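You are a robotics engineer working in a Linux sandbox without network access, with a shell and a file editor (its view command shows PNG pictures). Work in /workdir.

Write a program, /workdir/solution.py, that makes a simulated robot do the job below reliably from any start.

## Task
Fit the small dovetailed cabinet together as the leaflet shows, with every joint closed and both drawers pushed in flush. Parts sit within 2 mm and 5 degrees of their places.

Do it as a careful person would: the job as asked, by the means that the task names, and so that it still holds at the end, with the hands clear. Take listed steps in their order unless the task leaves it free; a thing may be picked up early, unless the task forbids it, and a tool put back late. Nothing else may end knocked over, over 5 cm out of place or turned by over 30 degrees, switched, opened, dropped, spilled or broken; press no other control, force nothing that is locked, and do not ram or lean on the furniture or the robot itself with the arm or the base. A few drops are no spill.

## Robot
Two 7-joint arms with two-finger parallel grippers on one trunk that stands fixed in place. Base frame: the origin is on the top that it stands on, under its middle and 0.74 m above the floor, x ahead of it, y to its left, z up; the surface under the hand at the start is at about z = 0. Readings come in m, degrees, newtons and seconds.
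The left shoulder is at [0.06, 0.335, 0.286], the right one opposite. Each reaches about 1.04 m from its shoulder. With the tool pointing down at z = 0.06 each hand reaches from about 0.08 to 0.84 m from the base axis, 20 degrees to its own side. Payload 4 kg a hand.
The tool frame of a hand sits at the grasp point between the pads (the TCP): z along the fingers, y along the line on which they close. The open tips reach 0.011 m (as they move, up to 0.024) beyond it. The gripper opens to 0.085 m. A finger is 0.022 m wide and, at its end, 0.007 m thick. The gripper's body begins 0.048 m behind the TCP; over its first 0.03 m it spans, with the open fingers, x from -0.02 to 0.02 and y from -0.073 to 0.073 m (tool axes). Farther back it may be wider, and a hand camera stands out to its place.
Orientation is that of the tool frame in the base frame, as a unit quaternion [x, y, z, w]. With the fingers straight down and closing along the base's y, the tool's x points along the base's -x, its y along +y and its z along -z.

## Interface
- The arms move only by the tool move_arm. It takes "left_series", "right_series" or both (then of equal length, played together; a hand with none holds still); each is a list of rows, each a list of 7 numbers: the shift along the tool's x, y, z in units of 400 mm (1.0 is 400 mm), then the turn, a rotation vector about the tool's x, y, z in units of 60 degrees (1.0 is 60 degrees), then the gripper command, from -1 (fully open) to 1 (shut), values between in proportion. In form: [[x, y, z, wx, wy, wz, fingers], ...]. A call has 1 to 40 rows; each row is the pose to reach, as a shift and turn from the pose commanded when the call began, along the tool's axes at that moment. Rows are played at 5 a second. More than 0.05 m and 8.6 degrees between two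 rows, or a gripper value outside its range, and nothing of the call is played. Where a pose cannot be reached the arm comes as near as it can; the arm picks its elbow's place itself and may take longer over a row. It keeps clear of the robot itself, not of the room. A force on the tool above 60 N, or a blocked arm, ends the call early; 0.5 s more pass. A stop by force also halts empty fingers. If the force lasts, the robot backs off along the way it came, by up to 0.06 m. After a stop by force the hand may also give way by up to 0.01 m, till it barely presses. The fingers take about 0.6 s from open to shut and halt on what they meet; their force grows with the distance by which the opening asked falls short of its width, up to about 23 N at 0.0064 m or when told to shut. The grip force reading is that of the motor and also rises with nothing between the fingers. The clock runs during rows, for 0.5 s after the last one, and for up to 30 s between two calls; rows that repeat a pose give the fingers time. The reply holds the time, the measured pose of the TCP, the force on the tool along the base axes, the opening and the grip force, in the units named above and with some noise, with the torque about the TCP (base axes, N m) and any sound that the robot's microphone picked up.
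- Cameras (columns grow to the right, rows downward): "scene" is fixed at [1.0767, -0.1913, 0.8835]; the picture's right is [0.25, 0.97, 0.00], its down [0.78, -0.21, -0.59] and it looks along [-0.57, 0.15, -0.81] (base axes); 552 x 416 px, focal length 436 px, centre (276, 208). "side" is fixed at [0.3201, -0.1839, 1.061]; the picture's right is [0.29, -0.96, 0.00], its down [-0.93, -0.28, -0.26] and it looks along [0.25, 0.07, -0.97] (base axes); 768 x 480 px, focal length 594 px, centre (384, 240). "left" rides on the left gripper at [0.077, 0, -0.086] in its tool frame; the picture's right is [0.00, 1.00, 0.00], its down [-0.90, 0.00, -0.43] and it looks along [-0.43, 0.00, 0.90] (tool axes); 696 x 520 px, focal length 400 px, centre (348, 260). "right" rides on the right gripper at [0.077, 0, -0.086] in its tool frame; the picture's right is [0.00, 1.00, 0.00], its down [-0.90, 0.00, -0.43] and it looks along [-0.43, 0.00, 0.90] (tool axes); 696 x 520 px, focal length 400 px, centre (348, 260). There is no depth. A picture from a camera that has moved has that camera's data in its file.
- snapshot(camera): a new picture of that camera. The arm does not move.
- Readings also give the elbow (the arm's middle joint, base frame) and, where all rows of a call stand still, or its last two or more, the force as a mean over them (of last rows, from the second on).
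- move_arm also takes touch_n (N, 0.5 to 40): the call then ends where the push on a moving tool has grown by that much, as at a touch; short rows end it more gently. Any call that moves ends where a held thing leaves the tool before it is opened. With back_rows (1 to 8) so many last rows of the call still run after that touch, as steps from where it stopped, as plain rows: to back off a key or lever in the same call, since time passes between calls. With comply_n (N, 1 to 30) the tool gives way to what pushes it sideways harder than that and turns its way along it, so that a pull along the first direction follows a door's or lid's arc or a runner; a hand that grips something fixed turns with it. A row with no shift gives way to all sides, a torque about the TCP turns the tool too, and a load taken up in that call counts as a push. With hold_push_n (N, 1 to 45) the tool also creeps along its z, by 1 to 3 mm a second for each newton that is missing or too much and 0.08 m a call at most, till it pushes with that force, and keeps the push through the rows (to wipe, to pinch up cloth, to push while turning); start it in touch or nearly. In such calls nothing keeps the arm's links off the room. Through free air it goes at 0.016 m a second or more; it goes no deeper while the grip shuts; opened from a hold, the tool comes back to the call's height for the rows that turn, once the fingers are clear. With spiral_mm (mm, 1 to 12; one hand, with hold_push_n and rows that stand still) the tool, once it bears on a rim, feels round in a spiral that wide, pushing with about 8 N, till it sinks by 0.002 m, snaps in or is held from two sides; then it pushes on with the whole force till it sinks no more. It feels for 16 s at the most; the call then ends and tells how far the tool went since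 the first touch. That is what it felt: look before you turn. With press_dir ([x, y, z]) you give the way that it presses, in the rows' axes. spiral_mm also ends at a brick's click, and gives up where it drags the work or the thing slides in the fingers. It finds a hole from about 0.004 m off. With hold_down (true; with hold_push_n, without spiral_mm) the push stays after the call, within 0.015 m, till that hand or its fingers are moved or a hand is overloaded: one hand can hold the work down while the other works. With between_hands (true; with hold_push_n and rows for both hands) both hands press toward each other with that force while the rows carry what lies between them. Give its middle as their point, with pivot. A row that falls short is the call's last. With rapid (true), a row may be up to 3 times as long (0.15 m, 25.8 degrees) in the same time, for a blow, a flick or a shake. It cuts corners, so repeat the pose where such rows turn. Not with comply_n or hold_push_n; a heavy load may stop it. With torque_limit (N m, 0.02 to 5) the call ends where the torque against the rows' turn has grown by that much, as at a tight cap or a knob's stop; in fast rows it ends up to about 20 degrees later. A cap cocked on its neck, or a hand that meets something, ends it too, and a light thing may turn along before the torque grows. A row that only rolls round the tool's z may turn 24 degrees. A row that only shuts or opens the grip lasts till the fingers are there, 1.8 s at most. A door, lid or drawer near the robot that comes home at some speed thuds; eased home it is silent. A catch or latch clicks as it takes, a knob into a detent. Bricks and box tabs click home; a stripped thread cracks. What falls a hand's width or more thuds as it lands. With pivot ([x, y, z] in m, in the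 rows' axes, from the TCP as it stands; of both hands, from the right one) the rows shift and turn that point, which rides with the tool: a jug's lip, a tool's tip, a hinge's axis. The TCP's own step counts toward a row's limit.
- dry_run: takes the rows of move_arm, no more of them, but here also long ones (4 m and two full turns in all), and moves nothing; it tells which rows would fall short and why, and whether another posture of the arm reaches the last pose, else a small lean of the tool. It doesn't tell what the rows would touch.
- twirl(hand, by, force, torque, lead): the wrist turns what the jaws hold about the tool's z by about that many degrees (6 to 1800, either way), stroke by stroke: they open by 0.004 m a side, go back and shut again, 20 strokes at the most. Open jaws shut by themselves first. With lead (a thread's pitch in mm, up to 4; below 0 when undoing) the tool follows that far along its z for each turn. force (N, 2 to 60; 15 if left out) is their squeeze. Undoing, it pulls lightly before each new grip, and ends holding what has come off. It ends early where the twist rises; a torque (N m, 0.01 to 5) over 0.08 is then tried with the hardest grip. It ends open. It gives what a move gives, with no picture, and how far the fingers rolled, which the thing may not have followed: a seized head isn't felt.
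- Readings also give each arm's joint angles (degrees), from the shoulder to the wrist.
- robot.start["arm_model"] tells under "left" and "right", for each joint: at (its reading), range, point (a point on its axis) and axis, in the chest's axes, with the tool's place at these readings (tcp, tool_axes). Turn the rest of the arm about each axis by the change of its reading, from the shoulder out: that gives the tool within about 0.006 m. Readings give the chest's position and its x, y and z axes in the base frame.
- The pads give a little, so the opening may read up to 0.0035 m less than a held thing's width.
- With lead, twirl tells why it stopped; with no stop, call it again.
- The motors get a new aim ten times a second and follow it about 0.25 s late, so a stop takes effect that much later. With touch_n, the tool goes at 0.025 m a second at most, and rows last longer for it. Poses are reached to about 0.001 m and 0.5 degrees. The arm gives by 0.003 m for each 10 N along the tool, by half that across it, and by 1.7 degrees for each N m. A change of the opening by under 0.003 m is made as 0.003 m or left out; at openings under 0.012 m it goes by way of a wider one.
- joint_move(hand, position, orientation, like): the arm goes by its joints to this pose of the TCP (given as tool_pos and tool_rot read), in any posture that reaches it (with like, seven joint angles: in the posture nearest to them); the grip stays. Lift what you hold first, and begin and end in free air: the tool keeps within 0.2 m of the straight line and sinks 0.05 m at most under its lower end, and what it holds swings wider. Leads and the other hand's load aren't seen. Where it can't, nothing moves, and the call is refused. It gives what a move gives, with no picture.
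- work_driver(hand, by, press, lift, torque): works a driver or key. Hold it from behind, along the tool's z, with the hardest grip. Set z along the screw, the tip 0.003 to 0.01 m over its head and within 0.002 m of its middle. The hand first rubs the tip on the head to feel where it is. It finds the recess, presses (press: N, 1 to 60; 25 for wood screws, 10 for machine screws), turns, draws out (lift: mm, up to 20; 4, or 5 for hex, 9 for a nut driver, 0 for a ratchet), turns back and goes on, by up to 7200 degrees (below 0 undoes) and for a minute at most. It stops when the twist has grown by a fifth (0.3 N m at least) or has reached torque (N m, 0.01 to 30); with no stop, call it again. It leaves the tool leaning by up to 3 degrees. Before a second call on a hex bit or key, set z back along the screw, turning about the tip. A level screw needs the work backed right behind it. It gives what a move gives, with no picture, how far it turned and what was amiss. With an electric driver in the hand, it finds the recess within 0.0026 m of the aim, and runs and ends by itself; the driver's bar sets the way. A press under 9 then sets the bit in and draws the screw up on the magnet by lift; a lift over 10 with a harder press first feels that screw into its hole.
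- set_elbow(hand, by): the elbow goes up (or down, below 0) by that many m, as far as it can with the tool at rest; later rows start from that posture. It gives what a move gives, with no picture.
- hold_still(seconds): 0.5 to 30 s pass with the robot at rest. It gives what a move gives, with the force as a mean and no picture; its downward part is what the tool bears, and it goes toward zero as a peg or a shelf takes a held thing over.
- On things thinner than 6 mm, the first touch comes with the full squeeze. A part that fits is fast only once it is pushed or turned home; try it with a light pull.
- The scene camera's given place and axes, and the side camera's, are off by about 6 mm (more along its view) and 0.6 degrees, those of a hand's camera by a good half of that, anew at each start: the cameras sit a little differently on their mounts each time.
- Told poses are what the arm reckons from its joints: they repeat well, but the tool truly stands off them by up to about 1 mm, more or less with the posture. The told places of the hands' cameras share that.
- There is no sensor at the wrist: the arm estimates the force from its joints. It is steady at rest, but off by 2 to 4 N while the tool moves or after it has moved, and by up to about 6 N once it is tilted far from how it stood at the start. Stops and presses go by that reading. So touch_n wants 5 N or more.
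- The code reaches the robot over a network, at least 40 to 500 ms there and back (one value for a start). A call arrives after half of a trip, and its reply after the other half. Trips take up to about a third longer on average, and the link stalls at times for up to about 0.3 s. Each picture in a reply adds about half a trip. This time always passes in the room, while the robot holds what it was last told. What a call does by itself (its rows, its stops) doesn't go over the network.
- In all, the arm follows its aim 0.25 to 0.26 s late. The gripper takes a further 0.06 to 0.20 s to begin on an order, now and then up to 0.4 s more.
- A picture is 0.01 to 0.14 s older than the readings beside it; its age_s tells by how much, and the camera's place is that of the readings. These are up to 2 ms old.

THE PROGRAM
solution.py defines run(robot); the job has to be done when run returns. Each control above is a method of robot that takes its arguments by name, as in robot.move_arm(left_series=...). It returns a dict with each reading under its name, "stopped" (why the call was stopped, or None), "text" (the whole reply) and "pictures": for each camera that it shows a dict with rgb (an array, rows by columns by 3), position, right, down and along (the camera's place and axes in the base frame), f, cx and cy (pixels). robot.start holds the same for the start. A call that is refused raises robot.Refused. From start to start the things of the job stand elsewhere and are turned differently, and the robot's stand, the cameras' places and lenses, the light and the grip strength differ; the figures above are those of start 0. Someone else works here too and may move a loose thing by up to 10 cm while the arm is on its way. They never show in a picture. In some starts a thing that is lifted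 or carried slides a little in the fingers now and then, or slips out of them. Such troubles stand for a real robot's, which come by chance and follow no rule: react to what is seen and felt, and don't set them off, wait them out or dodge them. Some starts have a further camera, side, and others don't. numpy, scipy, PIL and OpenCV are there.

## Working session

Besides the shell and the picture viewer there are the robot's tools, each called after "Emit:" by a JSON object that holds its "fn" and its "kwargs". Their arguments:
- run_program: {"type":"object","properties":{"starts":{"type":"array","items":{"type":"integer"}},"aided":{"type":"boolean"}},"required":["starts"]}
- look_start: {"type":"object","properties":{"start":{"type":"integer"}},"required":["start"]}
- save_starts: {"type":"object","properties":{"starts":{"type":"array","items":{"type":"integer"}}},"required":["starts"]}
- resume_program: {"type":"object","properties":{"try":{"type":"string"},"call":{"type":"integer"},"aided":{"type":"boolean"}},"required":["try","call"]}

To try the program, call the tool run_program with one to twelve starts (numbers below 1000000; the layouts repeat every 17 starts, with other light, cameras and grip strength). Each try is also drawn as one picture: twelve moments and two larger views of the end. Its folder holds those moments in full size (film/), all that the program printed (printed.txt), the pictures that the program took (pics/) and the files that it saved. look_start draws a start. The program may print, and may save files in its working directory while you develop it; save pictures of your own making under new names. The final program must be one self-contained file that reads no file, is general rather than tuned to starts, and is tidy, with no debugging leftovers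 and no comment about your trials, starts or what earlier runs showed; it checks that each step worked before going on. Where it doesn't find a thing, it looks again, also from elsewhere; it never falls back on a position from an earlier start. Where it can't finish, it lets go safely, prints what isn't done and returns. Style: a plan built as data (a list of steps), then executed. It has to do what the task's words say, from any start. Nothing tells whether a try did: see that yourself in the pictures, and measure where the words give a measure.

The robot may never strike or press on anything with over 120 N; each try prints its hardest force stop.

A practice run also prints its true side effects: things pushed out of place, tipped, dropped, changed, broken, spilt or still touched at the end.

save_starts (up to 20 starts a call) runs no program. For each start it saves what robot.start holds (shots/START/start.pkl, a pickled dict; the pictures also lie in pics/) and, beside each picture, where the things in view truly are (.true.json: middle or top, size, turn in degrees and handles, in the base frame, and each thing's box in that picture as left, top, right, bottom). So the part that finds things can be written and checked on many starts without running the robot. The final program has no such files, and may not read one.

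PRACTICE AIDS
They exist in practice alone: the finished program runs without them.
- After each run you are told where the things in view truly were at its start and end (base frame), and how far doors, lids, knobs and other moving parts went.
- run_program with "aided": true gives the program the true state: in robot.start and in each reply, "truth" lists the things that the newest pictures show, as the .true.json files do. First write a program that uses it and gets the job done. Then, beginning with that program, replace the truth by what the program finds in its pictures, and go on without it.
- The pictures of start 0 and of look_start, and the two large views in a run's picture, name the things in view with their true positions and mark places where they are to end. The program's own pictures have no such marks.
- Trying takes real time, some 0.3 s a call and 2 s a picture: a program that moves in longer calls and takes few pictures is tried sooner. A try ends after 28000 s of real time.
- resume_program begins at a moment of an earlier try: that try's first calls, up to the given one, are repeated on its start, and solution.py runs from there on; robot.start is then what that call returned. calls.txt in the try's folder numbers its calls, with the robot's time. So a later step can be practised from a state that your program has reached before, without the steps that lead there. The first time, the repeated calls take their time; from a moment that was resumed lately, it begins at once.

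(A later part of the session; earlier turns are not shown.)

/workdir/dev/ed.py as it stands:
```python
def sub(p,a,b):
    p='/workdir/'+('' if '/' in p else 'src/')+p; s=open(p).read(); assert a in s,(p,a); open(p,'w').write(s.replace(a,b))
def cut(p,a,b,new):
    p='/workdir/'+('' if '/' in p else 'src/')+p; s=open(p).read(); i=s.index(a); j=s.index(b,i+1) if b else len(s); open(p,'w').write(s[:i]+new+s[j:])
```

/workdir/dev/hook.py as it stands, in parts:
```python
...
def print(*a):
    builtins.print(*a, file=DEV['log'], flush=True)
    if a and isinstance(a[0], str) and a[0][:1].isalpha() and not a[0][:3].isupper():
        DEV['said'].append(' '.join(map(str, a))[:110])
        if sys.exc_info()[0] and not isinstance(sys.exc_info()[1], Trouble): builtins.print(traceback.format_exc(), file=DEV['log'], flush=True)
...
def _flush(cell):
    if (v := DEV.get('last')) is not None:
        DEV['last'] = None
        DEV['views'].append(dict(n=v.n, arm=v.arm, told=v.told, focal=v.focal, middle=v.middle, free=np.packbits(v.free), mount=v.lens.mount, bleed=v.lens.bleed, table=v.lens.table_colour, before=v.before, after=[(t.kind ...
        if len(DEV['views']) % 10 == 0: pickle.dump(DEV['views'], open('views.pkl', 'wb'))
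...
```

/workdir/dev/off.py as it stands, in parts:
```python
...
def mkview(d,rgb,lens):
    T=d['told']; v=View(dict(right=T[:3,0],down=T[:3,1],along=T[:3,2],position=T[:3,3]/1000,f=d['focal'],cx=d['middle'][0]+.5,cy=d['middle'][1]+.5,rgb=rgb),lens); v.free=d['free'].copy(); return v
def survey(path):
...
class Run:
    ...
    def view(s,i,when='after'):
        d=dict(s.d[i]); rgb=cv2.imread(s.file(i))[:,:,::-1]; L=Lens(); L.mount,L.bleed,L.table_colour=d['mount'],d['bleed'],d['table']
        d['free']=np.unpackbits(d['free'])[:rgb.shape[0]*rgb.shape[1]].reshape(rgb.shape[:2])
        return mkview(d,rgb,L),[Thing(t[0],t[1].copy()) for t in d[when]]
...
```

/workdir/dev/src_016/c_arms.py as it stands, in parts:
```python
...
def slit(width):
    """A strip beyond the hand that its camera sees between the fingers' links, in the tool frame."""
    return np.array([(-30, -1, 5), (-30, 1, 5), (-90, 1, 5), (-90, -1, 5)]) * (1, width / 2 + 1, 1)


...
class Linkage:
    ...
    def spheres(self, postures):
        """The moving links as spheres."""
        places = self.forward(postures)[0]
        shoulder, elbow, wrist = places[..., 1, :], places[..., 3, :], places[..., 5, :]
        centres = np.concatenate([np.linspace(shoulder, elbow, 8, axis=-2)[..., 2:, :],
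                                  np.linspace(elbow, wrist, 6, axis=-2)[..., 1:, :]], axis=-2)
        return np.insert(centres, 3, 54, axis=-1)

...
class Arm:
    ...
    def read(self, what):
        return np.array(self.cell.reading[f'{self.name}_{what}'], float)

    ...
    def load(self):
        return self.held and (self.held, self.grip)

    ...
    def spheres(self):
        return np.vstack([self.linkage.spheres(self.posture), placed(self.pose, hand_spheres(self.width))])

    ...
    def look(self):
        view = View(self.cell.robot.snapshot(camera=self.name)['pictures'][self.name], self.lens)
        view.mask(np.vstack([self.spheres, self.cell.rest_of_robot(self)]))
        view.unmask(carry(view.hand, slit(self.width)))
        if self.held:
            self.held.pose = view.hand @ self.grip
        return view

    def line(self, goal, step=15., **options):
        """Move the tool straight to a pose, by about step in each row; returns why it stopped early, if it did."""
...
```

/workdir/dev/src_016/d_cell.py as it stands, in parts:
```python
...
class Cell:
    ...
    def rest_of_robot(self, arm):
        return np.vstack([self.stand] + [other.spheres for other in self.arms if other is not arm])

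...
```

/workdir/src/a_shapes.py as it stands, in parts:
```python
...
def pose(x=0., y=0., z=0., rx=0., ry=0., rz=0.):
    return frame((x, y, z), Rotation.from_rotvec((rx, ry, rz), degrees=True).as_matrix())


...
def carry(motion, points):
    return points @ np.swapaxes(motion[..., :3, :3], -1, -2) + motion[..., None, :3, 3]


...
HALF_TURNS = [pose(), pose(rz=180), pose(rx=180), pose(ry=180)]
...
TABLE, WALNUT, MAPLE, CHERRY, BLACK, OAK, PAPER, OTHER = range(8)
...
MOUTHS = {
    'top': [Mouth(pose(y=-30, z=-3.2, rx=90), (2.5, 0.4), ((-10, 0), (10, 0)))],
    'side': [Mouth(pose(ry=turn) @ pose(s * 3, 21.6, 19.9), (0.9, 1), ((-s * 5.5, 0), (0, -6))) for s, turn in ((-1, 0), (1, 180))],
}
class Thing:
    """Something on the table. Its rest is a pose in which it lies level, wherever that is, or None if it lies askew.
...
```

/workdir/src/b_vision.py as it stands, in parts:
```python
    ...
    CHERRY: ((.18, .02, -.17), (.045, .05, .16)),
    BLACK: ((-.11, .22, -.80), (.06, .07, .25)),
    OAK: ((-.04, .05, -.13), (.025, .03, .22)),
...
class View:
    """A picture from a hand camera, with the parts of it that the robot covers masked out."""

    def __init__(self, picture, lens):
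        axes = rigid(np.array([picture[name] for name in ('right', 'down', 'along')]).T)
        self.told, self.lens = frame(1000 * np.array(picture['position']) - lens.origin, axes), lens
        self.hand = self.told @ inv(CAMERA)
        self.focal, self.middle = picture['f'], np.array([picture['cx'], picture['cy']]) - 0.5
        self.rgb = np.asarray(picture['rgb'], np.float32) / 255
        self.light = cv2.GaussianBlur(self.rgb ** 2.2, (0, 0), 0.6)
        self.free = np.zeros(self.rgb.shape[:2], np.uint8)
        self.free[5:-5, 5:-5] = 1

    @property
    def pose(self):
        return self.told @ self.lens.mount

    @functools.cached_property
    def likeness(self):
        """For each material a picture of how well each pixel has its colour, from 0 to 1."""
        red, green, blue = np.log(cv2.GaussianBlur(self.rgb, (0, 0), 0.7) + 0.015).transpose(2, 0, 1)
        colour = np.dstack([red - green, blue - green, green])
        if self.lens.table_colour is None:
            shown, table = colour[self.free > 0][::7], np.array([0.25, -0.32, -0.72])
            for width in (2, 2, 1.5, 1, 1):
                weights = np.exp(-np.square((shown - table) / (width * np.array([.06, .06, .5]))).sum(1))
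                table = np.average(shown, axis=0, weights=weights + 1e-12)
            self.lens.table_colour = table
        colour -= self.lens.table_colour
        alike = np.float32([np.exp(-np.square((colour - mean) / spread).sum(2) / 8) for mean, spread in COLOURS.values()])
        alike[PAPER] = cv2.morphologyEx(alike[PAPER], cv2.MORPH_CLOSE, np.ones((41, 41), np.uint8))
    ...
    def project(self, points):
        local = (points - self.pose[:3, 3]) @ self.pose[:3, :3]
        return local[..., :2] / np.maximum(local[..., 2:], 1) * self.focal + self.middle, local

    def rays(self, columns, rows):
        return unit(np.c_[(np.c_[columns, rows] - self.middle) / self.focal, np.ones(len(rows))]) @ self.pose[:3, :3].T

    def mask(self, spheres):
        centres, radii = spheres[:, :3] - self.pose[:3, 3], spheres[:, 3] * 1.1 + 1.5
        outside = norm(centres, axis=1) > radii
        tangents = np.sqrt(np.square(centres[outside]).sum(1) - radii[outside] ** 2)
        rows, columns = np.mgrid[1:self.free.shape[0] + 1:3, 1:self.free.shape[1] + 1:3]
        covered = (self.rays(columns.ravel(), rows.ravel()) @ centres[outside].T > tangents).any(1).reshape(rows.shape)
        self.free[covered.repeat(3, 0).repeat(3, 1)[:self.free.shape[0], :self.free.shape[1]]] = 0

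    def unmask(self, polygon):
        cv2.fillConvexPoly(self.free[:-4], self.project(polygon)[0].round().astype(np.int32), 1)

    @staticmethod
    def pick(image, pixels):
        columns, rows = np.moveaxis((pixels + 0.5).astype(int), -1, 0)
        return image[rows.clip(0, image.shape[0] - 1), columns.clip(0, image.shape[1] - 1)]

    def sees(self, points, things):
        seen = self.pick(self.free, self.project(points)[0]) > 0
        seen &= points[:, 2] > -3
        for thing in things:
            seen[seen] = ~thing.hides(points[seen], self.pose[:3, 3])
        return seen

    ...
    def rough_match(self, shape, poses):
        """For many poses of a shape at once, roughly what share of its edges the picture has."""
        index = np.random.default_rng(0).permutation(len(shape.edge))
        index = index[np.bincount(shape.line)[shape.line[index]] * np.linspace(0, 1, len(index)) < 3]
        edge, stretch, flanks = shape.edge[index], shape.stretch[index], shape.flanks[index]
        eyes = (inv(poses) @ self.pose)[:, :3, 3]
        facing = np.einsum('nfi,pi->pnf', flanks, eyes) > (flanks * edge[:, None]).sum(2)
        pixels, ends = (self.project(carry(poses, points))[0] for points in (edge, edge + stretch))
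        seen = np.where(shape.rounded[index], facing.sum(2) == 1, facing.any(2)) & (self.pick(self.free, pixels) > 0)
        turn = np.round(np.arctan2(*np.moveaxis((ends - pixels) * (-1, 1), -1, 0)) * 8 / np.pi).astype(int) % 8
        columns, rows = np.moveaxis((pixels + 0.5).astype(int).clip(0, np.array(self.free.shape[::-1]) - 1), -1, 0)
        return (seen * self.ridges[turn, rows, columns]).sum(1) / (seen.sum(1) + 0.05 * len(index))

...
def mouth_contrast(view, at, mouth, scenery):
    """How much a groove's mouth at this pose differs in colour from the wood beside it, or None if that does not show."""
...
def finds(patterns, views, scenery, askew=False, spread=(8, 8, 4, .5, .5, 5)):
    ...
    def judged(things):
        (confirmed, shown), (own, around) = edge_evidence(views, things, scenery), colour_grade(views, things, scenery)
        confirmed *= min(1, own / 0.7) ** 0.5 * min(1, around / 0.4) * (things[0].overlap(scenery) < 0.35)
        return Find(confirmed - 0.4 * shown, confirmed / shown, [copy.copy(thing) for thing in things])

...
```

```bash
cd /workdir; cat > dev/r7.py <<'E'
exec(open('/workdir/dev/off.py').read())
out=pickle.load(open('/tmp/ra.pkl','rb'))+pickle.load(open('/tmp/rb.pkl','rb'))
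best={}
for o in out:
    if o[2]=='handle' and o[4]!='wrong' and o[5]/o[6]>.7:
        k=(o[0],o[1])
        if k not in best or o[5]>best[k][5]: best[k]=o
runs={}
for (r,i),o in list(best.items())[::2]:
    R=runs.setdefault(r,Run(r)); v,_=R.view(i); last=[x for x in R.d if x['arm']==R.d[i]['arm']][-1]; v.lens.mount=last['mount']
    t=Thing('handle',o[10]); up=(t.shape.facing@t.pose[2,:3]>.45)&(t.shape.material==BLACK); p=carry(t.pose,t.shape.face[up]); p=p[v.sees(p,[t])]
    red, green, blue = np.log(cv2.GaussianBlur(v.rgb, (0, 0), 0.7) + 0.015).transpose(2, 0, 1); v.likeness
    c=v.pick(np.dstack([red - green, blue - green, green])-v.lens.table_colour,v.project(p)[0])
    print(r,i,o[3],len(p),np.median(c,0),c.std(0),'%.2f'%o[7], v.pick(v.likeness[BLACK],v.project(p)[0]).mean().round(2))
# jig twin margins
print('jig')
for r,i in sorted({(o[0],o[1]) for o in out if o[2]=='jig'}):
    ok=[o for o in out if o[:3]==(r,i,'jig') and o[4]=='ok']
    if not ok: print(r,i,'no ok',[(o[4],round(o[5]/o[6],2)) for o in out if o[:3]==(r,i,'jig') and o[5]/o[6]>.6]); continue
    o=max(ok,key=lambda o:o[5]-.4*o[6]); R=runs.setdefault(r,Run(r)); v,_=R.view(i); v.lens.mount=np.eye(4)
    bar=np.array([(x,38,15) for x in range(-36,37,4)],float); res=[]
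    for h in HALF_TURNS[:2]:
        p=carry(o[10]@h,bar); s=v.sees(p,[Thing('bottom',o[10]@pose(z=14))]); res.append((int(s.sum()),round(float(v.pick(v.likeness[MAPLE],v.project(p[s])[0]).mean()),2) if s.any() else None))
    print(r[-2:],i,res,end=' | ')
E
python3 dev/r7.py
```

```text
013_start35 0 0 120 [-0.09  0.19 -0.63] [0.05 0.07 0.25] 0.71 0.72
013_start35 2 0 120 [-0.09  0.2  -0.64] [0.05 0.08 0.25] 0.73 0.73
013_start35 4 0 100 [-0.1  0.2 -0.8] [0.05 0.07 0.19] 0.77 0.78
013_start36 9 0 120 [-0.07  0.15 -0.68] [0.05 0.08 0.16] 0.67 0.68
013_start38 0 0 120 [-0.06  0.17 -0.71] [0.05 0.08 0.18] 0.69 0.69
013_start40 0 0 120 [-0.07  0.19 -0.64] [0.06 0.08 0.18] 0.67 0.67
013_start41 5 0 120 [-0.07  0.19 -0.58] [0.05 0.08 0.29] 0.64 0.64
013_start42 0 0 120 [-0.08  0.2  -0.56] [0.05 0.08 0.24] 0.65 0.65
016_start44 1 0 119 [-0.1   0.21 -0.67] [0.07 0.1  0.22] 0.67 0.67
016_start45 1 0 120 [-0.07  0.17 -0.8 ] [0.05 0.09 0.17] 0.67 0.67
016_start49 0 0 120 [-0.07  0.19 -0.92] [0.07 0.1  0.18] 0.61 0.62
016_start43 0 0 55 [-0.02  0.12 -0.94] [0.04 0.07 0.16] 0.57 0.58
016_start43 2 0 120 [-0.05  0.16 -0.93] [0.05 0.08 0.22] 0.59 0.6
016_start43 5 0 120 [-0.02  0.11 -0.8 ] [0.04 0.08 0.16] 0.59 0.59
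016_start43 7 0 93 [-0.06  0.19 -1.02] [0.04 0.08 0.25] 0.60 0.61
016_start47 0 0 119 [-0.1   0.21 -0.89] [0.06 0.1  0.16] 0.66 0.66
016_start48 0 0 120 [-0.09  0.19 -0.58] [0.05 0.07 0.19] 0.73 0.74
016_start48 6 0 119 [-0.08  0.19 -0.66] [0.05 0.06 0.27] 0.73 0.73
016_start51 7 0 120 [-0.08  0.21 -0.82] [0.05 0.09 0.2 ] 0.70 0.7
016_start59 6 0 73 [-0.08  0.19 -0.72] [0.05 0.08 0.17] 0.71 0.71
016_start67 5 1 130 [-0.04  0.15 -0.92] [0.05 0.08 0.18] 0.50 0.63
jig
35 0 [(19, 0.85), (19, 0.37)] | 35 1 [(19, 0.73), (19, 0.3)] | 35 2 [(19, 0.79), (19, 0.43)] | 35 3 [(19, 0.8), (19, 0.34)] | 35 4 [(19, 0.67), (10, 0.31)] | 36 0 [(19, 0.3), (19, 0.17)] | 36 1 [(19, 0.48), (0, None)] | 36 8 [(19, 0.62), (19, 0.23)] | 36 9 [(19, 0.66), (19, 0.25)] | 37 0 [(19, 0.29), (19, 0.13)] | 37 1 [(19, 0.46), (0, None)] | 38 0 [(19, 0.45), (19, 0.23)] | 38 1 [(19, 0.67), (0, None)] | 39 0 [(19, 0.54), (19, 0.3)] | 39 1 [(19, 0.57), (0, None)] | 40 0 [(19, 0.35), (19, 0.17)] | 40 1 [(19, 0.56), (0, None)] | 40 2 [(19, 0.68), (19, 0.31)] | 40 4 [(19, 0.68), (19, 0.18)] | 40 5 [(19, 0.63), (12, 0.34)] | 41 0 [(19, 0.73), (19, 0.25)] | 41 1 [(19, 0.89), (19, 0.54)] | 41 5 [(19, 0.76), (19, 0.34)] | 41 6 [(16, 0.9), (9, 0.43)] | 013_start41 7 no ok []
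41 8 [(19, 0.89), (19, 0.33)] | 42 0 [(19, 0.75), (19, 0.34)] | 42 1 [(19, 0.67), (19, 0.29)] | 43 0 [(19, 0.53), (19, 0.08)] | 43 1 [(19, 0.66), (0, None)] | 43 2 [(19, 0.66), (19, 0.33)] | 43 3 [(19, 0.46), (5, 0.02)] | 43 4 [(19, 0.67), (19, 0.23)] | 43 5 [(19, 0.65), (19, 0.22)] | 43 6 [(19, 0.69), (19, 0.11)] | 43 7 [(19, 0.58), (19, 0.16)] | 43 8 [(4, 0.89), (19, 0.17)] | 43 9 [(0, None), (9, 0.23)] | 016_start43 10 no ok []
43 11 [(19, 0.7), (0, None)] | 44 0 [(19, 0.8), (19, 0.34)] | 44 1 [(19, 0.72), (19, 0.33)] | 45 0 [(19, 0.43), (19, 0.2)] | 45 1 [(19, 0.58), (0, None)] | 46 0 [(19, 0.86), (19, 0.5)] | 46 1 [(19, 0.8), (19, 0.38)] | 47 0 [(19, 0.29), (19, 0.13)] | 016_start47 1 no ok []
47 2 [(19, 0.29), (19, 0.03)] | 47 3 [(19, 0.46), (19, 0.18)] | 47 5 [(19, 0.07), (0, None)] | 47 6 [(19, 0.28), (0, None)] | 48 0 [(19, 0.54), (19, 0.32)] | 48 1 [(19, 0.74), (19, 0.38)] | 48 2 [(19, 0.71), (19, 0.05)] | 48 3 [(19, 0.75), (0, None)] | 48 6 [(19, 0.45), (19, 0.19)] | 016_start48 7 no ok []
49 0 [(19, 0.49), (19, 0.32)] | 49 1 [(19, 0.64), (0, None)] | 51 0 [(7, 0.49), (19, 0.26)] | 51 1 [(19, 0.39), (19, 0.1)] | 51 5 [(19, 0.48), (19, 0.19)] | 51 6 [(15, 0.24), (19, 0.01)] | 51 8 [(19, 0.52), (19, 0.07)] | 59 0 [(19, 0.65), (19, 0.27)] | 59 1 [(19, 0.79), (19, 0.52)] | 59 5 [(14, 0.91), (14, 0.59)] | 59 6 [(19, 0.67), (19, 0.14)] | 67 0 [(19, 0.6), (19, 0.21)] | 67 1 [(19, 0.59), (19, 0.14)] | 67 2 [(19, 0.57), (19, 0.14)] | 67 3 [(19, 0.59), (19, 0.15)] | 67 4 [(15, 0.64), (4, 0.26)] | 67 5 [(19, 0.68), (19, 0.24)] | 
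```

```bash
cd /workdir; python3 - <<'E'
exec(open('dev/ed.py').read())
sub('b_vision.py',"BLACK: ((-.11, .22, -.80), (.06, .07, .25)),","BLACK: ((-.08, .19, -.77), (.06, .08, .28)),")
sub('b_vision.py',"min(1, own / 0.7) ** 0.5 *","min(1, own / 0.7) *")
E
cat > dev/r8.py <<'E'
exec(open('/workdir/dev/off.py').read())
for r in sorted(glob.glob('/workdir/runs/01[36]_*')):
    R=Run(r); L=open(r+'/log.txt').read().split('\n'); line=[]
    for k,l in enumerate(L):
        if l.startswith('PICK side'):
            i=next(int(x.split()[3]) for x in L[k:] if ' look ' in x)
            if i>=len(R.d): continue
            v,th=R.view(i)
            s=min((t for t in th if t.kind=='side'),key=lambda t:norm(t.centre-v.hand[:3,3]))
            c={}
            for (j,turn),m in itertools.product(enumerate(HALF_TURNS),MOUTHS['side']):
                if (x:=mouth_contrast(v,s.pose@turn@m.frame,m,th)) is not None: c[j]=round(float(x),2)
            line.append((i,c))
    print(r[-11:],line)
E
python3 dev/r8.py
```

```text
013_start35 [(8, {0: 1.54, 1: 0.05, 2: 0.05, 3: 0.15}), (15, {0: 1.02, 3: 0.04})]
013_start36 [(10, {0: 1.0, 1: 0.12, 2: 0.14, 3: 0.16}), (17, {0: 0.57, 1: 0.21, 2: 0.18, 3: 0.01})]
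013_start37 [(5, {0: 1.19, 1: 0.11, 2: 0.11, 3: 0.09}), (12, {0: 0.46, 1: 0.1, 2: 0.14, 3: 0.04})]
013_start38 [(5, {0: 1.31, 1: 0.04, 2: 0.05, 3: 0.07}), (12, {0: 0.58, 1: 0.06, 2: 0.12, 3: 0.01})]
013_start39 []
013_start40 [(9, {0: 0.58, 1: 0.05, 2: 0.05, 3: 0.09}), (16, {0: 0.78, 1: 0.1, 2: 0.11, 3: 0.05})]
013_start41 [(9, {0: 1.23, 1: 0.13, 2: 0.11, 3: 0.11}), (16, {0: 0.96, 1: 0.06, 2: 0.05, 3: 0.06})]
013_start42 [(5, {0: 0.68, 1: 0.14, 2: 0.14, 3: 0.1}), (12, {0: 1.14, 1: 0.14, 2: 0.15, 3: 0.06})]
016_start43 [(15, {0: 1.14, 1: 0.02, 2: 0.03, 3: 0.09}), (24, {0: 0.88, 1: 0.06, 2: 0.08, 3: 0.05})]
016_start44 [(5, {0: 0.13, 1: 0.03, 2: 0.54, 3: 0.08}), (12, {0: 0.11, 1: 0.09, 2: 1.35, 3: 0.12})]
016_start45 [(5, {0: 1.06, 1: 0.03, 2: 0.02, 3: 0.06}), (12, {0: 0.6, 1: 0.06, 2: 0.08, 3: 0.03})]
016_start46 [(5, {0: 0.78, 1: 0.03, 2: 0.03, 3: 0.09}), (12, {0: 0.85, 1: 0.22, 2: 0.09, 3: 0.04})]
016_start47 [(10, {0: 1.45, 1: 0.11, 2: 0.14, 3: 0.13}), (17, {0: 1.37, 1: 0.11, 2: 0.09, 3: 0.07})]
016_start48 [(11, {0: 1.38, 1: 0.13, 2: 0.13, 3: 0.12}), (18, {0: 0.49, 1: 0.15, 2: 0.18, 3: 0.01}), (46, {}), (56, {0: 0.44, 1: 0.15, 2: 0.17, 3: 0.01})]
016_start49 [(5, {0: 1.2, 1: 0.09, 2: 0.1, 3: 0.15}), (12, {0: 0.43, 1: 0.13, 2: 0.17, 3: 0.05})]
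016_start51 [(9, {0: 0.64, 1: 0.05, 2: 0.03, 3: 0.12}), (16, {0: 1.49, 1: 0.18, 2: 0.16, 3: 0.07})]
016_start59 [(7, {0: 0.61, 1: 0.07, 2: 0.07, 3: 0.1}), (14, {0: 1.08, 1: 0.15, 2: 0.15, 3: 0.03})]
016_start67 [(9, {0: 1.27, 1: 0.04, 2: 0.04, 3: 0.05}), (16, {0: 0.78, 1: 0.09, 2: 0.12, 3: 0.06})]
```

```bash
cd /workdir; for r in runs/01[236]_*; do grep -n -B4 'slipped out' $r/log.txt | grep -v '^--' | cut -c1-150 | sed "s|^|${r:5} |" | awk 'NR%5!=1'; done | head -90
```

```text
013_start35 112-  #83 r look 23 [-0.71 -0.1  -0.05]
013_start35 113-     measure back panel [267.1  199.62  28.34  -0.03   0.03 -90.16] grade 0.84
013_start35 114-  #84 r move_  [267.2 199.1  49.7] F [ 0.5 -1.8  2.7] w 4.1 t 156  
013_start35 115:Trying again: the back panel slipped out of the right hand.
013_start36 230-  #154 r look 44 [-0.33  0.25 -0.03]
013_start36 231-     measure top [ 386.28 -189.55    5.25   -0.11   -0.22   29.82] grade 0.90
013_start36 232-  #155 r move_  [ 394.6 -185.4   21.8] F [-0.7  0.9  1.3] w 60.0 t 306  
013_start36 233:Trying again: the top slipped out of the right hand.
013_start37 208-     measure top [  74.14 -189.11    5.04   -0.16   -0.01  117.67] grade 0.84
013_start37 209-  #145 l move_  [  74.6 -189.3   23.5] F [-1.2  0.7  0.6] w 60.0 t 283  
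013_start37 210-  #146 l move_  [  74.4 -189.4   89.2] F [ 0.8 -0.5 -0.3] w 60.0 t 286  
013_start37 211:Trying again: the top slipped out of the left hand.
013_start41 396-  #260 r move_  [502.9  47.   65.7] F [-0.5  0.6  2.1] w 55.0 t 532  
013_start41 397-  #261 r move_  [502.6  51.2 114.5] F [-0.3  1.2  1.1] w 55.0 t 534  
013_start41 398-PUTDOWN right [300.  120.   19.5   0.    0.  180. ]
013_start41 399:Trying again: the drawer slipped out of the right hand.
016_start46 308-  #207 r move_  [598.3 142.8 109.6] F [2.6 0.8 0.9] w 55.2 t 388   
016_start46 309-  #207 r joint  [598.3 142.8 109.6] q [41. 73. -2. 14.  2. 92. 72.] dq 95 w 55.2 t 388 STOP REFUSED  
016_start46 310-  #208 r joint  [647.6 117.  185.1] q [36. 66. -1. 17. -2. 89. 43.] dq 19 w 0.0 t 391 STOP stopped (right hand): the held thing left the tool; the
016_start46 311:Trouble: the drawer slipped out of the right hand.
016_start48 95-     measure side [165.93 253.69  36.08 128.06 126.35   0.1 ] grade 0.84
016_start48 96-  #72 r move_  [166.1 253.7  62. ] F [1.5 0.1 0.7] w 60.0 t 159   
016_start48 97-  #73 r move_  [166.4 253.5 126.7] F [ 0.4  0.6 -1.3] w 46.0 t 162 STOP stopped in row 10 (right hand): the held thing left the tool; the commanded
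016_start48 98:Trouble: the side slipped out of the right hand.
016_start48 906-PUTDOWN right [420.  240.   22.8   0.    0.   90. ]
016_start48 907-  #589 r joint  [279.4  13.7 155.7] q [ 56.  20.  -2. 113.   1.  40. -60.] dq 0 w 8.0 t 1024  EXTRA ['stops so far: 1, the hardest at 60 N'] 
016_start48 908-  #590 r joint  [387.4 182.  143. ] q [ 56.  47.  -2.  65.   0.  66. -58.] dq 26 w 0.0 t 1027 STOP stopped (right hand): the held thing left the t
016_start48 909:Trouble: the divider slipped out of the right hand.
016_start48 1392-  #875 r look 258 
016_start48 1393-     hunt 0.79 [-0.02  0.02  0.02]
016_start48 1394-  #876 r move_ {'touch_n': 6} [421.7 239.9 100.1] F [ 1.4 -0.7  1.2] w 0.0 t 1440 STOP stopped in row 3 (right hand): the held thing left the too
016_start48 1395:Trouble: the divider slipped out of the right hand.
016_start51 229-  #162 l move_  [612.8 146.3  26.3] F [-2.6 -1.6  9.8] w 60.0 t 294   
016_start51 230-  #163 l move_  [612.1 149.1  85.3] F [-0.3 -1.  -0.3] w 60.0 t 297   
016_start51 231-  #164 l joint  [607.2  84.3 160.9] q [23. 42. -1. 73.  1. 59. 75.] dq 1 w 8.7 t 302 STOP stopped (left hand): the held thing left the tool; the c
016_start51 232:Trouble: the top slipped out of the left hand.
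```

```bash
cd /workdir; cat > dev/g1.py <<'E'
import re,sys,glob
for r in sorted(sum((glob.glob('/workdir/runs/'+a) for a in sys.argv[2:]),[])):
    kind=None; seq=[]
    def fl():
        if seq and (sys.argv[1]=='all' or kind in sys.argv[1].split(',')): print(r[-7:],kind,' '.join(seq[:14]),len(seq))
        seq.clear()
    for l in open(r+'/log.txt'):
        if l.startswith('PICK'):
            fl(); kind=l.split()[1]; g=[float(x) for x in re.search(r'grip \[(.*?)\]',l).group(1).split()]; seq.append('(%s %s)'%(re.search(r'lean \d+',l).group(0),re.search(r' w \d+',l).group(0)))
        if 'observe rel' in l:
            g=[float(x) for x in re.search(r'grip \[(.*?)\]',l).group(1).split()]; seq.append('%.1f,%.1f/%s'%(g[0],g[2],re.search(r'grade 0?(\S+)',l).group(1)))
        if l.startswith('Trouble'): seq.append('T')
    fl()
E
python3 dev/g1.py handle,divider '016_*'
```

```text
start43 divider (lean 0  w 8) -0.2,24.2/.85 -0.2,24.2/.87 0.7,22.3/.90 -0.2,24.2/.88 0.8,22.2/.89 -0.2,24.2/.86 -0.1,23.6/.83 8
start43 handle (lean 0  w 72) -0.3,14.9/.70 -0.3,14.8/.78 -0.4,14.9/.60 -0.2,14.8/.56 5
start45 divider (lean 0  w 8) 0.0,24.1/.87 0.0,24.1/.86 1.6,22.0/.90 0.1,24.1/.86 1.5,22.0/.90 0.1,24.1/.87 0.0,24.1/.86 8
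start45 handle (lean 0  w 72) -0.2,15.4/.70 -0.2,15.3/.78 -0.2,15.5/.56 -0.2,15.4/.57 5
start46 divider (lean 0  w 8) -0.2,29.7/.86 -0.2,29.7/.86 -0.2,29.7/.86 4
start46 handle (lean 0  w 72) 0.6,15.4/.74 0.5,15.4/.79 0.5,15.5/.64 0.5,15.5/.62 5
start47 divider (lean 0  w 8) T 2
start47 divider (lean 0  w 8) T 2
start47 divider (lean 0  w 8) T 2
start47 divider (lean 0  w 8) T 2
start47 divider (lean 0  w 8) T 2
start47 divider (lean 0  w 8) T 2
start47 divider (lean 0  w 8) T 2
start47 divider (lean 0  w 8) -0.3,24.4/.73 -0.4,24.4/.83 -0.3,24.3/.86 4
start47 handle (lean 10  w 12) -5.0,33.8/.90 -5.1,34.0/.90 -5.1,34.0/.89 -5.1,34.0/.89 -5.1,34.0/.89 -5.1,34.0/.89 -5.1,34.0/.89 -5.1,34.0/.89 -5.1,34.0/.89 -5.1,34.0/.89 -5.1,34.0/.89 -5.1,34.0/.89 -5.1,34.0/.89 26
start47 handle (lean 0  w 72) -0.5,15.3/.78 -0.6,15.3/.68 -0.3,15.2/.69 -0.3,15.1/.77 5
start48 divider (lean 0  w 8) 0.1,23.9/.88 0.1,23.9/.83 0.1,23.9/.82 0.1,23.9/.79 0.1,23.9/.74 0.1,23.9/.80 0.1,23.9/.83 0.1,23.9/.81 0.1,23.9/.79 0.1,23.9/.76 0.1,23.9/.79 0.1,23.9/.78 0.1,23.9/.74 25
start48 divider (lean 0  w 8) 0.3,24.7/.73 0.2,24.6/.65 -1.7,29.2/.75 -1.7,29.2/.77 -1.7,29.2/.77 -1.7,29.2/.76 -1.8,29.3/.77 -1.7,29.2/.78 -1.7,29.2/.77 -1.7,29.2/.77 -1.7,29.2/.78 -1.7,29.2/.82 -1.7,29.2/.77 25
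start48 divider (lean 0  w 8) 0.1,24.7/.71 0.1,24.7/.66 0.1,24.7/.67 0.1,24.7/.67 -1.7,28.9/.75 -1.7,28.9/.77 -1.7,28.9/.80 -1.7,28.9/.78 -1.9,29.0/.79 -1.7,28.9/.77 -1.8,29.0/.76 -1.7,28.9/.76 -1.6,29.5/.80 26
start48 divider (lean 0  w 8) 0.1,24.2/.66 0.0,24.2/.77 -0.0,24.3/.79 0.0,24.2/.79 -0.1,24.3/.82 -0.0,24.3/.79 -0.1,24.3/.79 -0.2,24.3/.79 -0.2,24.4/.77 -0.2,24.3/.75 -0.2,24.3/.78 -0.2,24.3/.75 -0.2,24.3/.78 25
start48 divider (lean 0  w 8) 0.2,24.5/.74 0.2,24.4/.64 0.1,24.4/.66 0.2,24.5/.66 0.2,24.5/.59 0.2,24.5/.61 0.2,24.4/.62 0.1,24.5/.59 0.1,24.4/.60 0.2,24.4/.62 0.1,24.5/.70 0.1,24.5/.61 0.1,24.5/.70 25
start48 divider (lean 0  w 8) 0.5,24.1/.76 0.6,24.2/.68 -1.4,28.6/.77 -1.4,28.6/.79 -1.5,28.7/.79 -1.4,28.6/.78 -1.5,28.7/.76 -1.4,28.6/.79 -1.5,28.7/.76 -1.4,28.6/.79 -1.3,28.6/.78 -1.4,28.6/.76 -1.4,28.7/.79 26
start49 divider (lean 0  w 8) 0.1,24.7/.87 0.1,24.7/.87 0.5,23.5/.87 4
start49 handle (lean 0  w 72) 0.4,15.6/.73 0.4,15.6/.76 0.4,15.7/.77 0.5,15.6/.77 5
start51 divider (lean 0  w 8) -0.2,24.6/.84 -0.2,24.6/.86 -0.2,24.6/.85 4
start51 handle (lean 10  w 72) -0.8,17.0/.84 -0.7,17.1/.71 -0.8,17.2/.77 -0.8,17.2/.78 5
start59 divider (lean 0  w 8) -0.3,24.2/.86 -0.2,24.1/.87 -0.2,24.2/.87 4
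start59 handle (lean 0  w 72) 0.1,21.6/.74 0.1,21.6/.76 0.3,21.5/.71 0.2,21.5/.76 5
start67 divider (lean 0  w 8) -0.5,24.1/.86 -0.5,24.1/.86 -0.5,24.1/.87 4
start67 handle (lean 40  w 72) -0.8,20.4/.74 -0.6,19.9/.74 -0.6,19.9/.75 -0.7,20.0/.73 -0.7,20.2/.72 -0.6,19.9/.76 -0.6,19.9/.71 -0.7,20.0/.74 -0.7,20.2/.70 -0.7,20.1/.72 -1.0,21.6/.80 -0.9,21.5/.75 -0.8,21.4/.75 27
start67 handle (lean 40  w 72) -1.1,21.0/.75 -1.0,20.9/.72 -0.9,20.9/.75 -1.0,20.9/.72 -0.9,20.9/.75 -1.0,21.0/.72 -0.9,20.7/.76 -3.2,24.9/.76 T 10
start67 handle (lean 0  w 72) 0.3,15.6/.71 0.3,15.6/.75 0.3,15.6/.57 0.4,15.5/.58 5
```

```bash
cd /workdir; for r in 47 67; do awk '/PICK handle/{n++} n==1' runs/016_start$r/log.txt | grep -v ' joint ' | head -34 | cut -c1-170; echo; done
```

```text
PICK handle right cost 96 w 12 open 32 lean 10 grip [-3. -0. 32.] at [269. 398.  15.] 
  #358 r move_  [293.5 118.9 147.1] F [ 0.1  0.  -2.5] w 32.0 t 575   
  #360 r look 88 
     measure handle [268.88 397.95  14.48  -0.     0.    95.84] grade 0.82
  #361 r move_ {'touch_n': 9} [269.2 389.2  80.7] F [-1.   1.  -2.7] w 32.0 t 580   
  #362 r move_ {'touch_n': 9} [269.4 395.3  45.7] F [ 0.9  0.6 -0.7] w 32.0 t 583   
  #363 r look 89 
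     measure handle [269.23 397.74  14.67  -0.02   0.01  95.83] grade 0.87
  #364 r move_  [269.2 395.4  46.7] F [ 1.6  0.7 -0.1] w 12.0 t 584   
  #365 r move_  [269.1 395.3 111.5] F [-0.8  0.4 -2.4] w 12.0 t 587   
  #368 r look 90 
     hunt 0.90 [ 0.36  2.41 -3.45]
     observe rel [ 0.57 -0.72 83.71  0.04 -3.94  0.07] grip [-5.05 -0.32 33.8 ] jig [294.22 119.23   0.21  -0.01  -0.08 -89.9 ] grade 0.90 0.84
  #369 r move_ {'touch_n': 9} [293.4 116.6 134.7] F [ 1.  -0.9 -2.9] w 12.0 t 595   
  #370 r move_ {'touch_n': 9} [293.  116.5 120.1] F [ 0.   1.  -0.9] w 12.0 t 597   
  #371 r look 91 
     observe rel [-0.54 -1.33 71.28 -0.07  0.05  0.05] grip [-5.1  -0.34 34.01] jig [294.52 119.08   0.43  -0.08  -0.07 -89.9 ] grade 0.90 0.88
  #372 r move_  [293.  116.6 121.5] F [ 1.1  0.5 -1.2] w 12.0 t 598   
  #373 r move_ {'touch_n': 9} [293.9 116.5 116.7] F [-1.1 -1.2  3.1] w 12.0 t 600   
  #374 r look 92 
     observe rel [-0.5  -0.34 68.07 -0.04  0.12  0.03] grip [-5.11 -0.35 34.03] jig [294.25 119.07   0.06  -0.12  -0.19 -89.91] grade 0.89 0.88
     lag 1.9
  #375 r move_  [293.9 116.5 120.9] F [-0.7  0.  -1. ] w 12.0 t 601   
  #376 r look 93 
     observe rel [-0.63 -0.41 72.09 -0.04  0.11  0.04] grip [-5.1  -0.35 34.  ] jig [294.54 119.04   0.29  -0.09  -0.09 -89.9 ] grade 0.89 0.88
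  #377 r move_  [293.9 116.4 120.8] F [-0.5  0.  -1. ] w 12.0 t 603   
  #378 r move_ {'touch_n': 9} [293.9 116.9 116.8] F [-1.8  0.1  3.5] w 12.0 t 604   
  #379 r look 94 
     observe rel [-0.89 -0.31 68.14 -0.08  0.05  0.08] grip [-5.11 -0.35 34.03] jig [294.34 119.05   0.1   -0.07  -0.15 -89.94] grade 0.89 0.88
     lag 1.9
  #380 r move_  [294.1 116.6 120.8] F [-0.9  0.2 -1.4] w 12.0 t 606   
  #381 r look 95 
     observe rel [-0.84 -0.38 72.12 -0.05  0.08  0.03] grip [-5.11 -0.35 34.02] jig [294.41 118.91   0.38  -0.1   -0.1  -89.9 ] grade 0.89 0.89
  #382 r move_  [294.  116.6 120.7] F [-1.   0.3 -1.5] w 12.0 t 607   

PICK handle left cost 146 w 72 open 85 lean 40 grip [-1. -0. 20.] at [429.  17.   7.] 
  #201 l move_  [561.5 328.4 753.5] F [1.3 0.7 2.2] w 85.3 t 369   
  #203 l move_  [222.   -0.8 190.7] F [0.4 0.2 0.4] w 85.3 t 376   
  #204 l look 56 
     hunt 0.50 [0.54 2.61 0.73]
  #206 l move_  [272.3  89.2 131. ] F [0.9 0.1 2.9] w 85.3 t 381   
  #207 l look 57 
     hunt 0.39 [-0.47 -2.37 -0.27]
  #209 l move_  [272.4  50.9 130.4] F [-0.4 -0.5  1.8] w 85.3 t 386   
  #210 l look 58 
     hunt 0.40 [ 3.36 -0.1  -1.5 ]
LENS left [-1.77  2.28  1.48 -0.15 -0.38  0.03] 0.2 jig [344.57  70.35   0.     0.    -0.   -90.23] bottom [ 0.34 -1.8  14.01 -0.   -0.   -0.72]
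  #211 l move_  [272.4  50.9 130.4] F [-0.5 -0.5  1.8] w 85.3 t 388   
  #214 l look 59 
     measure handle [428.85  17.82   9.5   55.09 104.13  88.7 ] grade 0.80
  #215 l move_ {'touch_n': 9} [463.8  41.4  45.9] F [0.4 1.5 1.6] w 85.3 t 397   
  #216 l move_ {'touch_n': 9} [440.9  25.9  23.2] F [0.  2.8 2. ] w 85.3 t 400   
  #217 l look 60 
     measure handle [428.92  18.18   9.72  52.78 104.29  87.94] grade 0.80
  #218 l move_  [441.1  25.9  23.3] F [-0.1  2.6  2. ] w 72.0 t 402   
  #219 l move_  [441.3  26.   88.9] F [-0.7  1.3  0.3] w 72.0 t 405   
  #222 l look 61 
     hunt 0.74 [-0.32  0.16  0.77]
     observe rel [-0.71 -0.63 85.68  0.18  0.04 -0.19] grip [-0.77  0.16 20.36] jig [344.76  70.15   0.36  -0.01  -0.03 -90.26] grade 0.74 0.80
  #223 l move_ {'touch_n': 9} [359.5  70.3 113.2] F [ 0.8 -0.4  0.3] w 72.0 t 418   
  #224 l move_ {'touch_n': 9} [359.   69.8  99.5] F [-0.5  0.9  2.3] w 72.0 t 420   
  #225 l look 62 
     hunt 0.75 [ 0.17  0.23 -0.61]
     observe rel [-0.49  0.29 73.3   0.3  -0.08 -0.26] grip [-0.59  0.22 19.92] jig [344.82  70.23   0.34  -0.07   0.05 -90.19] grade 0.74 0.80
  #226 l move_  [359.   69.8  99.6] F [-0.6  0.9  2.3] w 72.0 t 423   
  #227 l move_ {'touch_n': 9} [358.6  69.7  94.6] F [-0.6  1.5  6. ] w 72.0 t 425   
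  #228 l look 63 
     hunt 0.79 [-3.37  1.96  8.35]
     observe rel [-0.48 -0.04 68.39  0.16 -0.14 -0.15] grip [-0.57  0.25 19.89] jig [344.92  70.11   0.14  -0.12   0.03 -90.12] grade 0.75 0.80
```

```bash
cd /workdir; grep -n 'free\b' src/*.py | cut -c1-200; grep -n 'free' dev/*.py | cut -c1-120
```

```text
src/b_vision.py:38:        self.free = np.zeros(self.rgb.shape[:2], np.uint8)
src/b_vision.py:39:        self.free[5:-5, 5:-5] = 1
src/b_vision.py:51:            shown, table = colour[self.free > 0][::7], np.array([0.25, -0.32, -0.72])
src/b_vision.py:72:        rows, columns = np.mgrid[1:self.free.shape[0] + 1:3, 1:self.free.shape[1] + 1:3]
src/b_vision.py:74:        self.free[covered.repeat(3, 0).repeat(3, 1)[:self.free.shape[0], :self.free.shape[1]]] = 0
src/b_vision.py:77:        cv2.fillConvexPoly(self.free[:-4], self.project(polygon)[0].round().astype(np.int32), 1)
src/b_vision.py:85:        seen = self.pick(self.free, self.project(points)[0]) > 0
src/b_vision.py:129:        seen = np.where(shape.rounded[index], facing.sum(2) == 1, facing.any(2)) & (self.pick(self.free, pixels) > 0)
src/b_vision.py:131:        columns, rows = np.moveaxis((pixels + 0.5).astype(int).clip(0, np.array(self.free.shape[::-1]) - 1), -1, 0)
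src/b_vision.py:267:                free = view.pick(view.free, pixels)
src/b_vision.py:268:                agreed, shown = agreed + free * (1 - alike if material is None else alike), shown + free
src/b_vision.py:275:        rays = view.rays(*np.nonzero((view.likeness[self.key] > 0.35) & (view.free > 0))[::-1])
src/b_vision.py:286:            seeds = seeds[view.pick(view.likeness[self.key] * view.free, view.project(seeds)[0]) > 0.2]
src/c_arms.py:286:        def free(postures):
src/c_arms.py:295:                    and tools[:, 2].min() > tools[[0, -1], 2].min() - 40 and free(postures[::5]).all() and free(postures).all())
src/c_arms.py:297:        nodes = np.vstack([ends, nodes[2:][free(nodes[2:])]])
src/c_arms.py:317:            raise Trouble(f'the {self.name} arm has no free way')
dev/dims.py:120:def fit(sets,D,free,ranges,verbose=True,camfree=8):
dev/dims.py:150:            for f in free: D2[f]=D[f]+x[k]; k+=1
dev/dims.py:153:                c=s['c'].copy(); c[:camfree]+=x[k:k+camfree]; k+=camfree; c[8]+=x[k]; k+=1; ps=[]
dev/dims.py:170:            rr.append(x[:len(free)]*.3)
dev/hook.py:43:        DEV['views'].append(dict(n=v.n, arm=v.arm, told=v.told, focal=v.focal, middle=v.middle, free=np.p
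dev/off.py:5:    T=d['told']; v=View(dict(right=T[:3,0],down=T[:3,1],along=T[:3,2],position=T[:3,3]/1000,f=d['focal'],cx
dev/off.py:10:    im=cv2.resize((v.rgb[:,:,::-1]*255*np.where(v.free,1,.6)[...,None]).astype(np.uint8),None,fx=scale,fy=
dev/off.py:32:        d['free']=np.unpackbits(d['free'])[:rgb.shape[0]*rgb.shape[1]].reshape(rgb.shape[:2])
dev/v3.py:3:    im=cv2.resize((v.rgb[:,:,::-1]*255*np.where(v.free,1,.6)[...,None]).astype(np.uint8),None,fx=scale,fy=sc
dev/x1.py:38:            out.append((arm.name, {k: getattr(v, k) for k in ('told', 'focal', 'middle', 'free')}, (v.rgb *
dev/x1.py:43:            out.append((arm.name, {k: getattr(v, k) for k in ('told', 'focal', 'middle', 'free')}, (v.rgb *
```

```bash
cd /workdir; python3 - <<'E'
exec(open('dev/ed.py').read())
f='b_vision.py'
sub(f,'''    """A picture from a hand camera, with the parts of it that the robot covers masked out."""
''','''    """A picture from a hand camera, and for each pixel the range up to which the robot is not in the way."""
''')
sub(f,'''        self.free = np.zeros(self.rgb.shape[:2], np.uint8)
        self.free[5:-5, 5:-5] = 1
''','''        self.range = np.zeros(self.rgb.shape[:2], np.float32)
        self.range[5:-5, 5:-5] = np.inf
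''')
sub(f,'''    @functools.cached_property
    def likeness(self):''','''    @functools.cached_property
    def free(self):
        return self.range == np.inf

    @functools.cached_property
    def likeness(self):''')
sub(f,"colour[self.free > 0][::7]","colour[self.free][::7]")
cut(f,"    def mask(self, spheres):","    @staticmethod\n    def pick",'''    def ranges(self, spheres):
        """For each pixel about how far away it meets one of the spheres."""
        centres, radii = spheres[:, :3] - self.pose[:3, 3], spheres[:, 3] * 1.1 + 1.5
        centres, radii = centres[outside := norm(centres, axis=1) > radii], radii[outside]
        height, width = self.range.shape
        rows, columns = np.mgrid[1:height + 1:3, 1:width + 1:3]
        along = self.rays(columns.ravel(), rows.ravel()) @ centres.T
        ranges = np.where(along > np.sqrt(np.square(centres).sum(1) - radii ** 2), along - radii, np.inf).min(1)
        return ranges.reshape(rows.shape).repeat(3, 0).repeat(3, 1)[:height, :width]

    def mask(self, own, window, others):
        """Mask out the camera's own arm but for a window in it, and what lies behind the rest of the robot."""
        covered = np.uint8(self.ranges(own) < np.inf)
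        cv2.fillConvexPoly(covered, self.project(window)[0].round().astype(np.int32), 0)
        self.range = np.where(covered, 0, np.minimum(self.range, self.ranges(others)))

''')
sub(f,'''        seen = self.pick(self.free, self.project(points)[0]) > 0
        seen &= points[:, 2] > -3
''','''        pixels, local = self.project(points)
        seen = (self.pick(self.range, pixels) > norm(local, axis=1)) & (points[:, 2] > -3)
''')
sub(f,'''        pixels, ends = (self.project(carry(poses, points))[0] for points in (edge, edge + stretch))
        seen = np.where(shape.rounded[index], facing.sum(2) == 1, facing.any(2)) & (self.pick(self.free, pixels) > 0)
''','''        (pixels, local), (ends, _) = (self.project(carry(poses, points)) for points in (edge, edge + stretch))
        seen = np.where(shape.rounded[index], facing.sum(2) == 1, facing.any(2)) & (self.pick(self.range, pixels) > local[..., 2])
''')
sub(f,"np.array(self.free.shape[::-1])","np.array(self.range.shape[::-1])")
sub(f,"& (view.free > 0))","& view.free)")
sub('c_arms.py','''        view.mask(np.vstack([self.spheres, self.cell.rest_of_robot(self)]))
        view.unmask(carry(view.hand, slit(self.width)))
''','''        view.mask(self.spheres, carry(view.hand, slit(self.width)), self.cell.rest_of_robot(self))
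''')
sub('dev/hook.py',"free=np.packbits(v.free),","free=np.packbits(v.free), range=__import__('zlib').compress((v.range / 4).clip(0, 255).astype(np.uint8).tobytes(), 1),")
sub('dev/off.py',"v.free=d['free'].copy(); return v","""v.range=np.where(d['free'],np.inf,0).astype(np.float32)
    if 'range' in d: v.range=np.where(d['free'],np.inf,4.*np.frombuffer(__import__('zlib').decompress(d['range']),np.uint8).reshape(v.range.shape))
    return v""")
E
grep -n "slit" src/*.py
```

```text
src/c_arms.py:33:def slit(width):
src/c_arms.py:182:        view.mask(self.spheres, carry(view.hand, slit(self.width)), self.cell.rest_of_robot(self))
```

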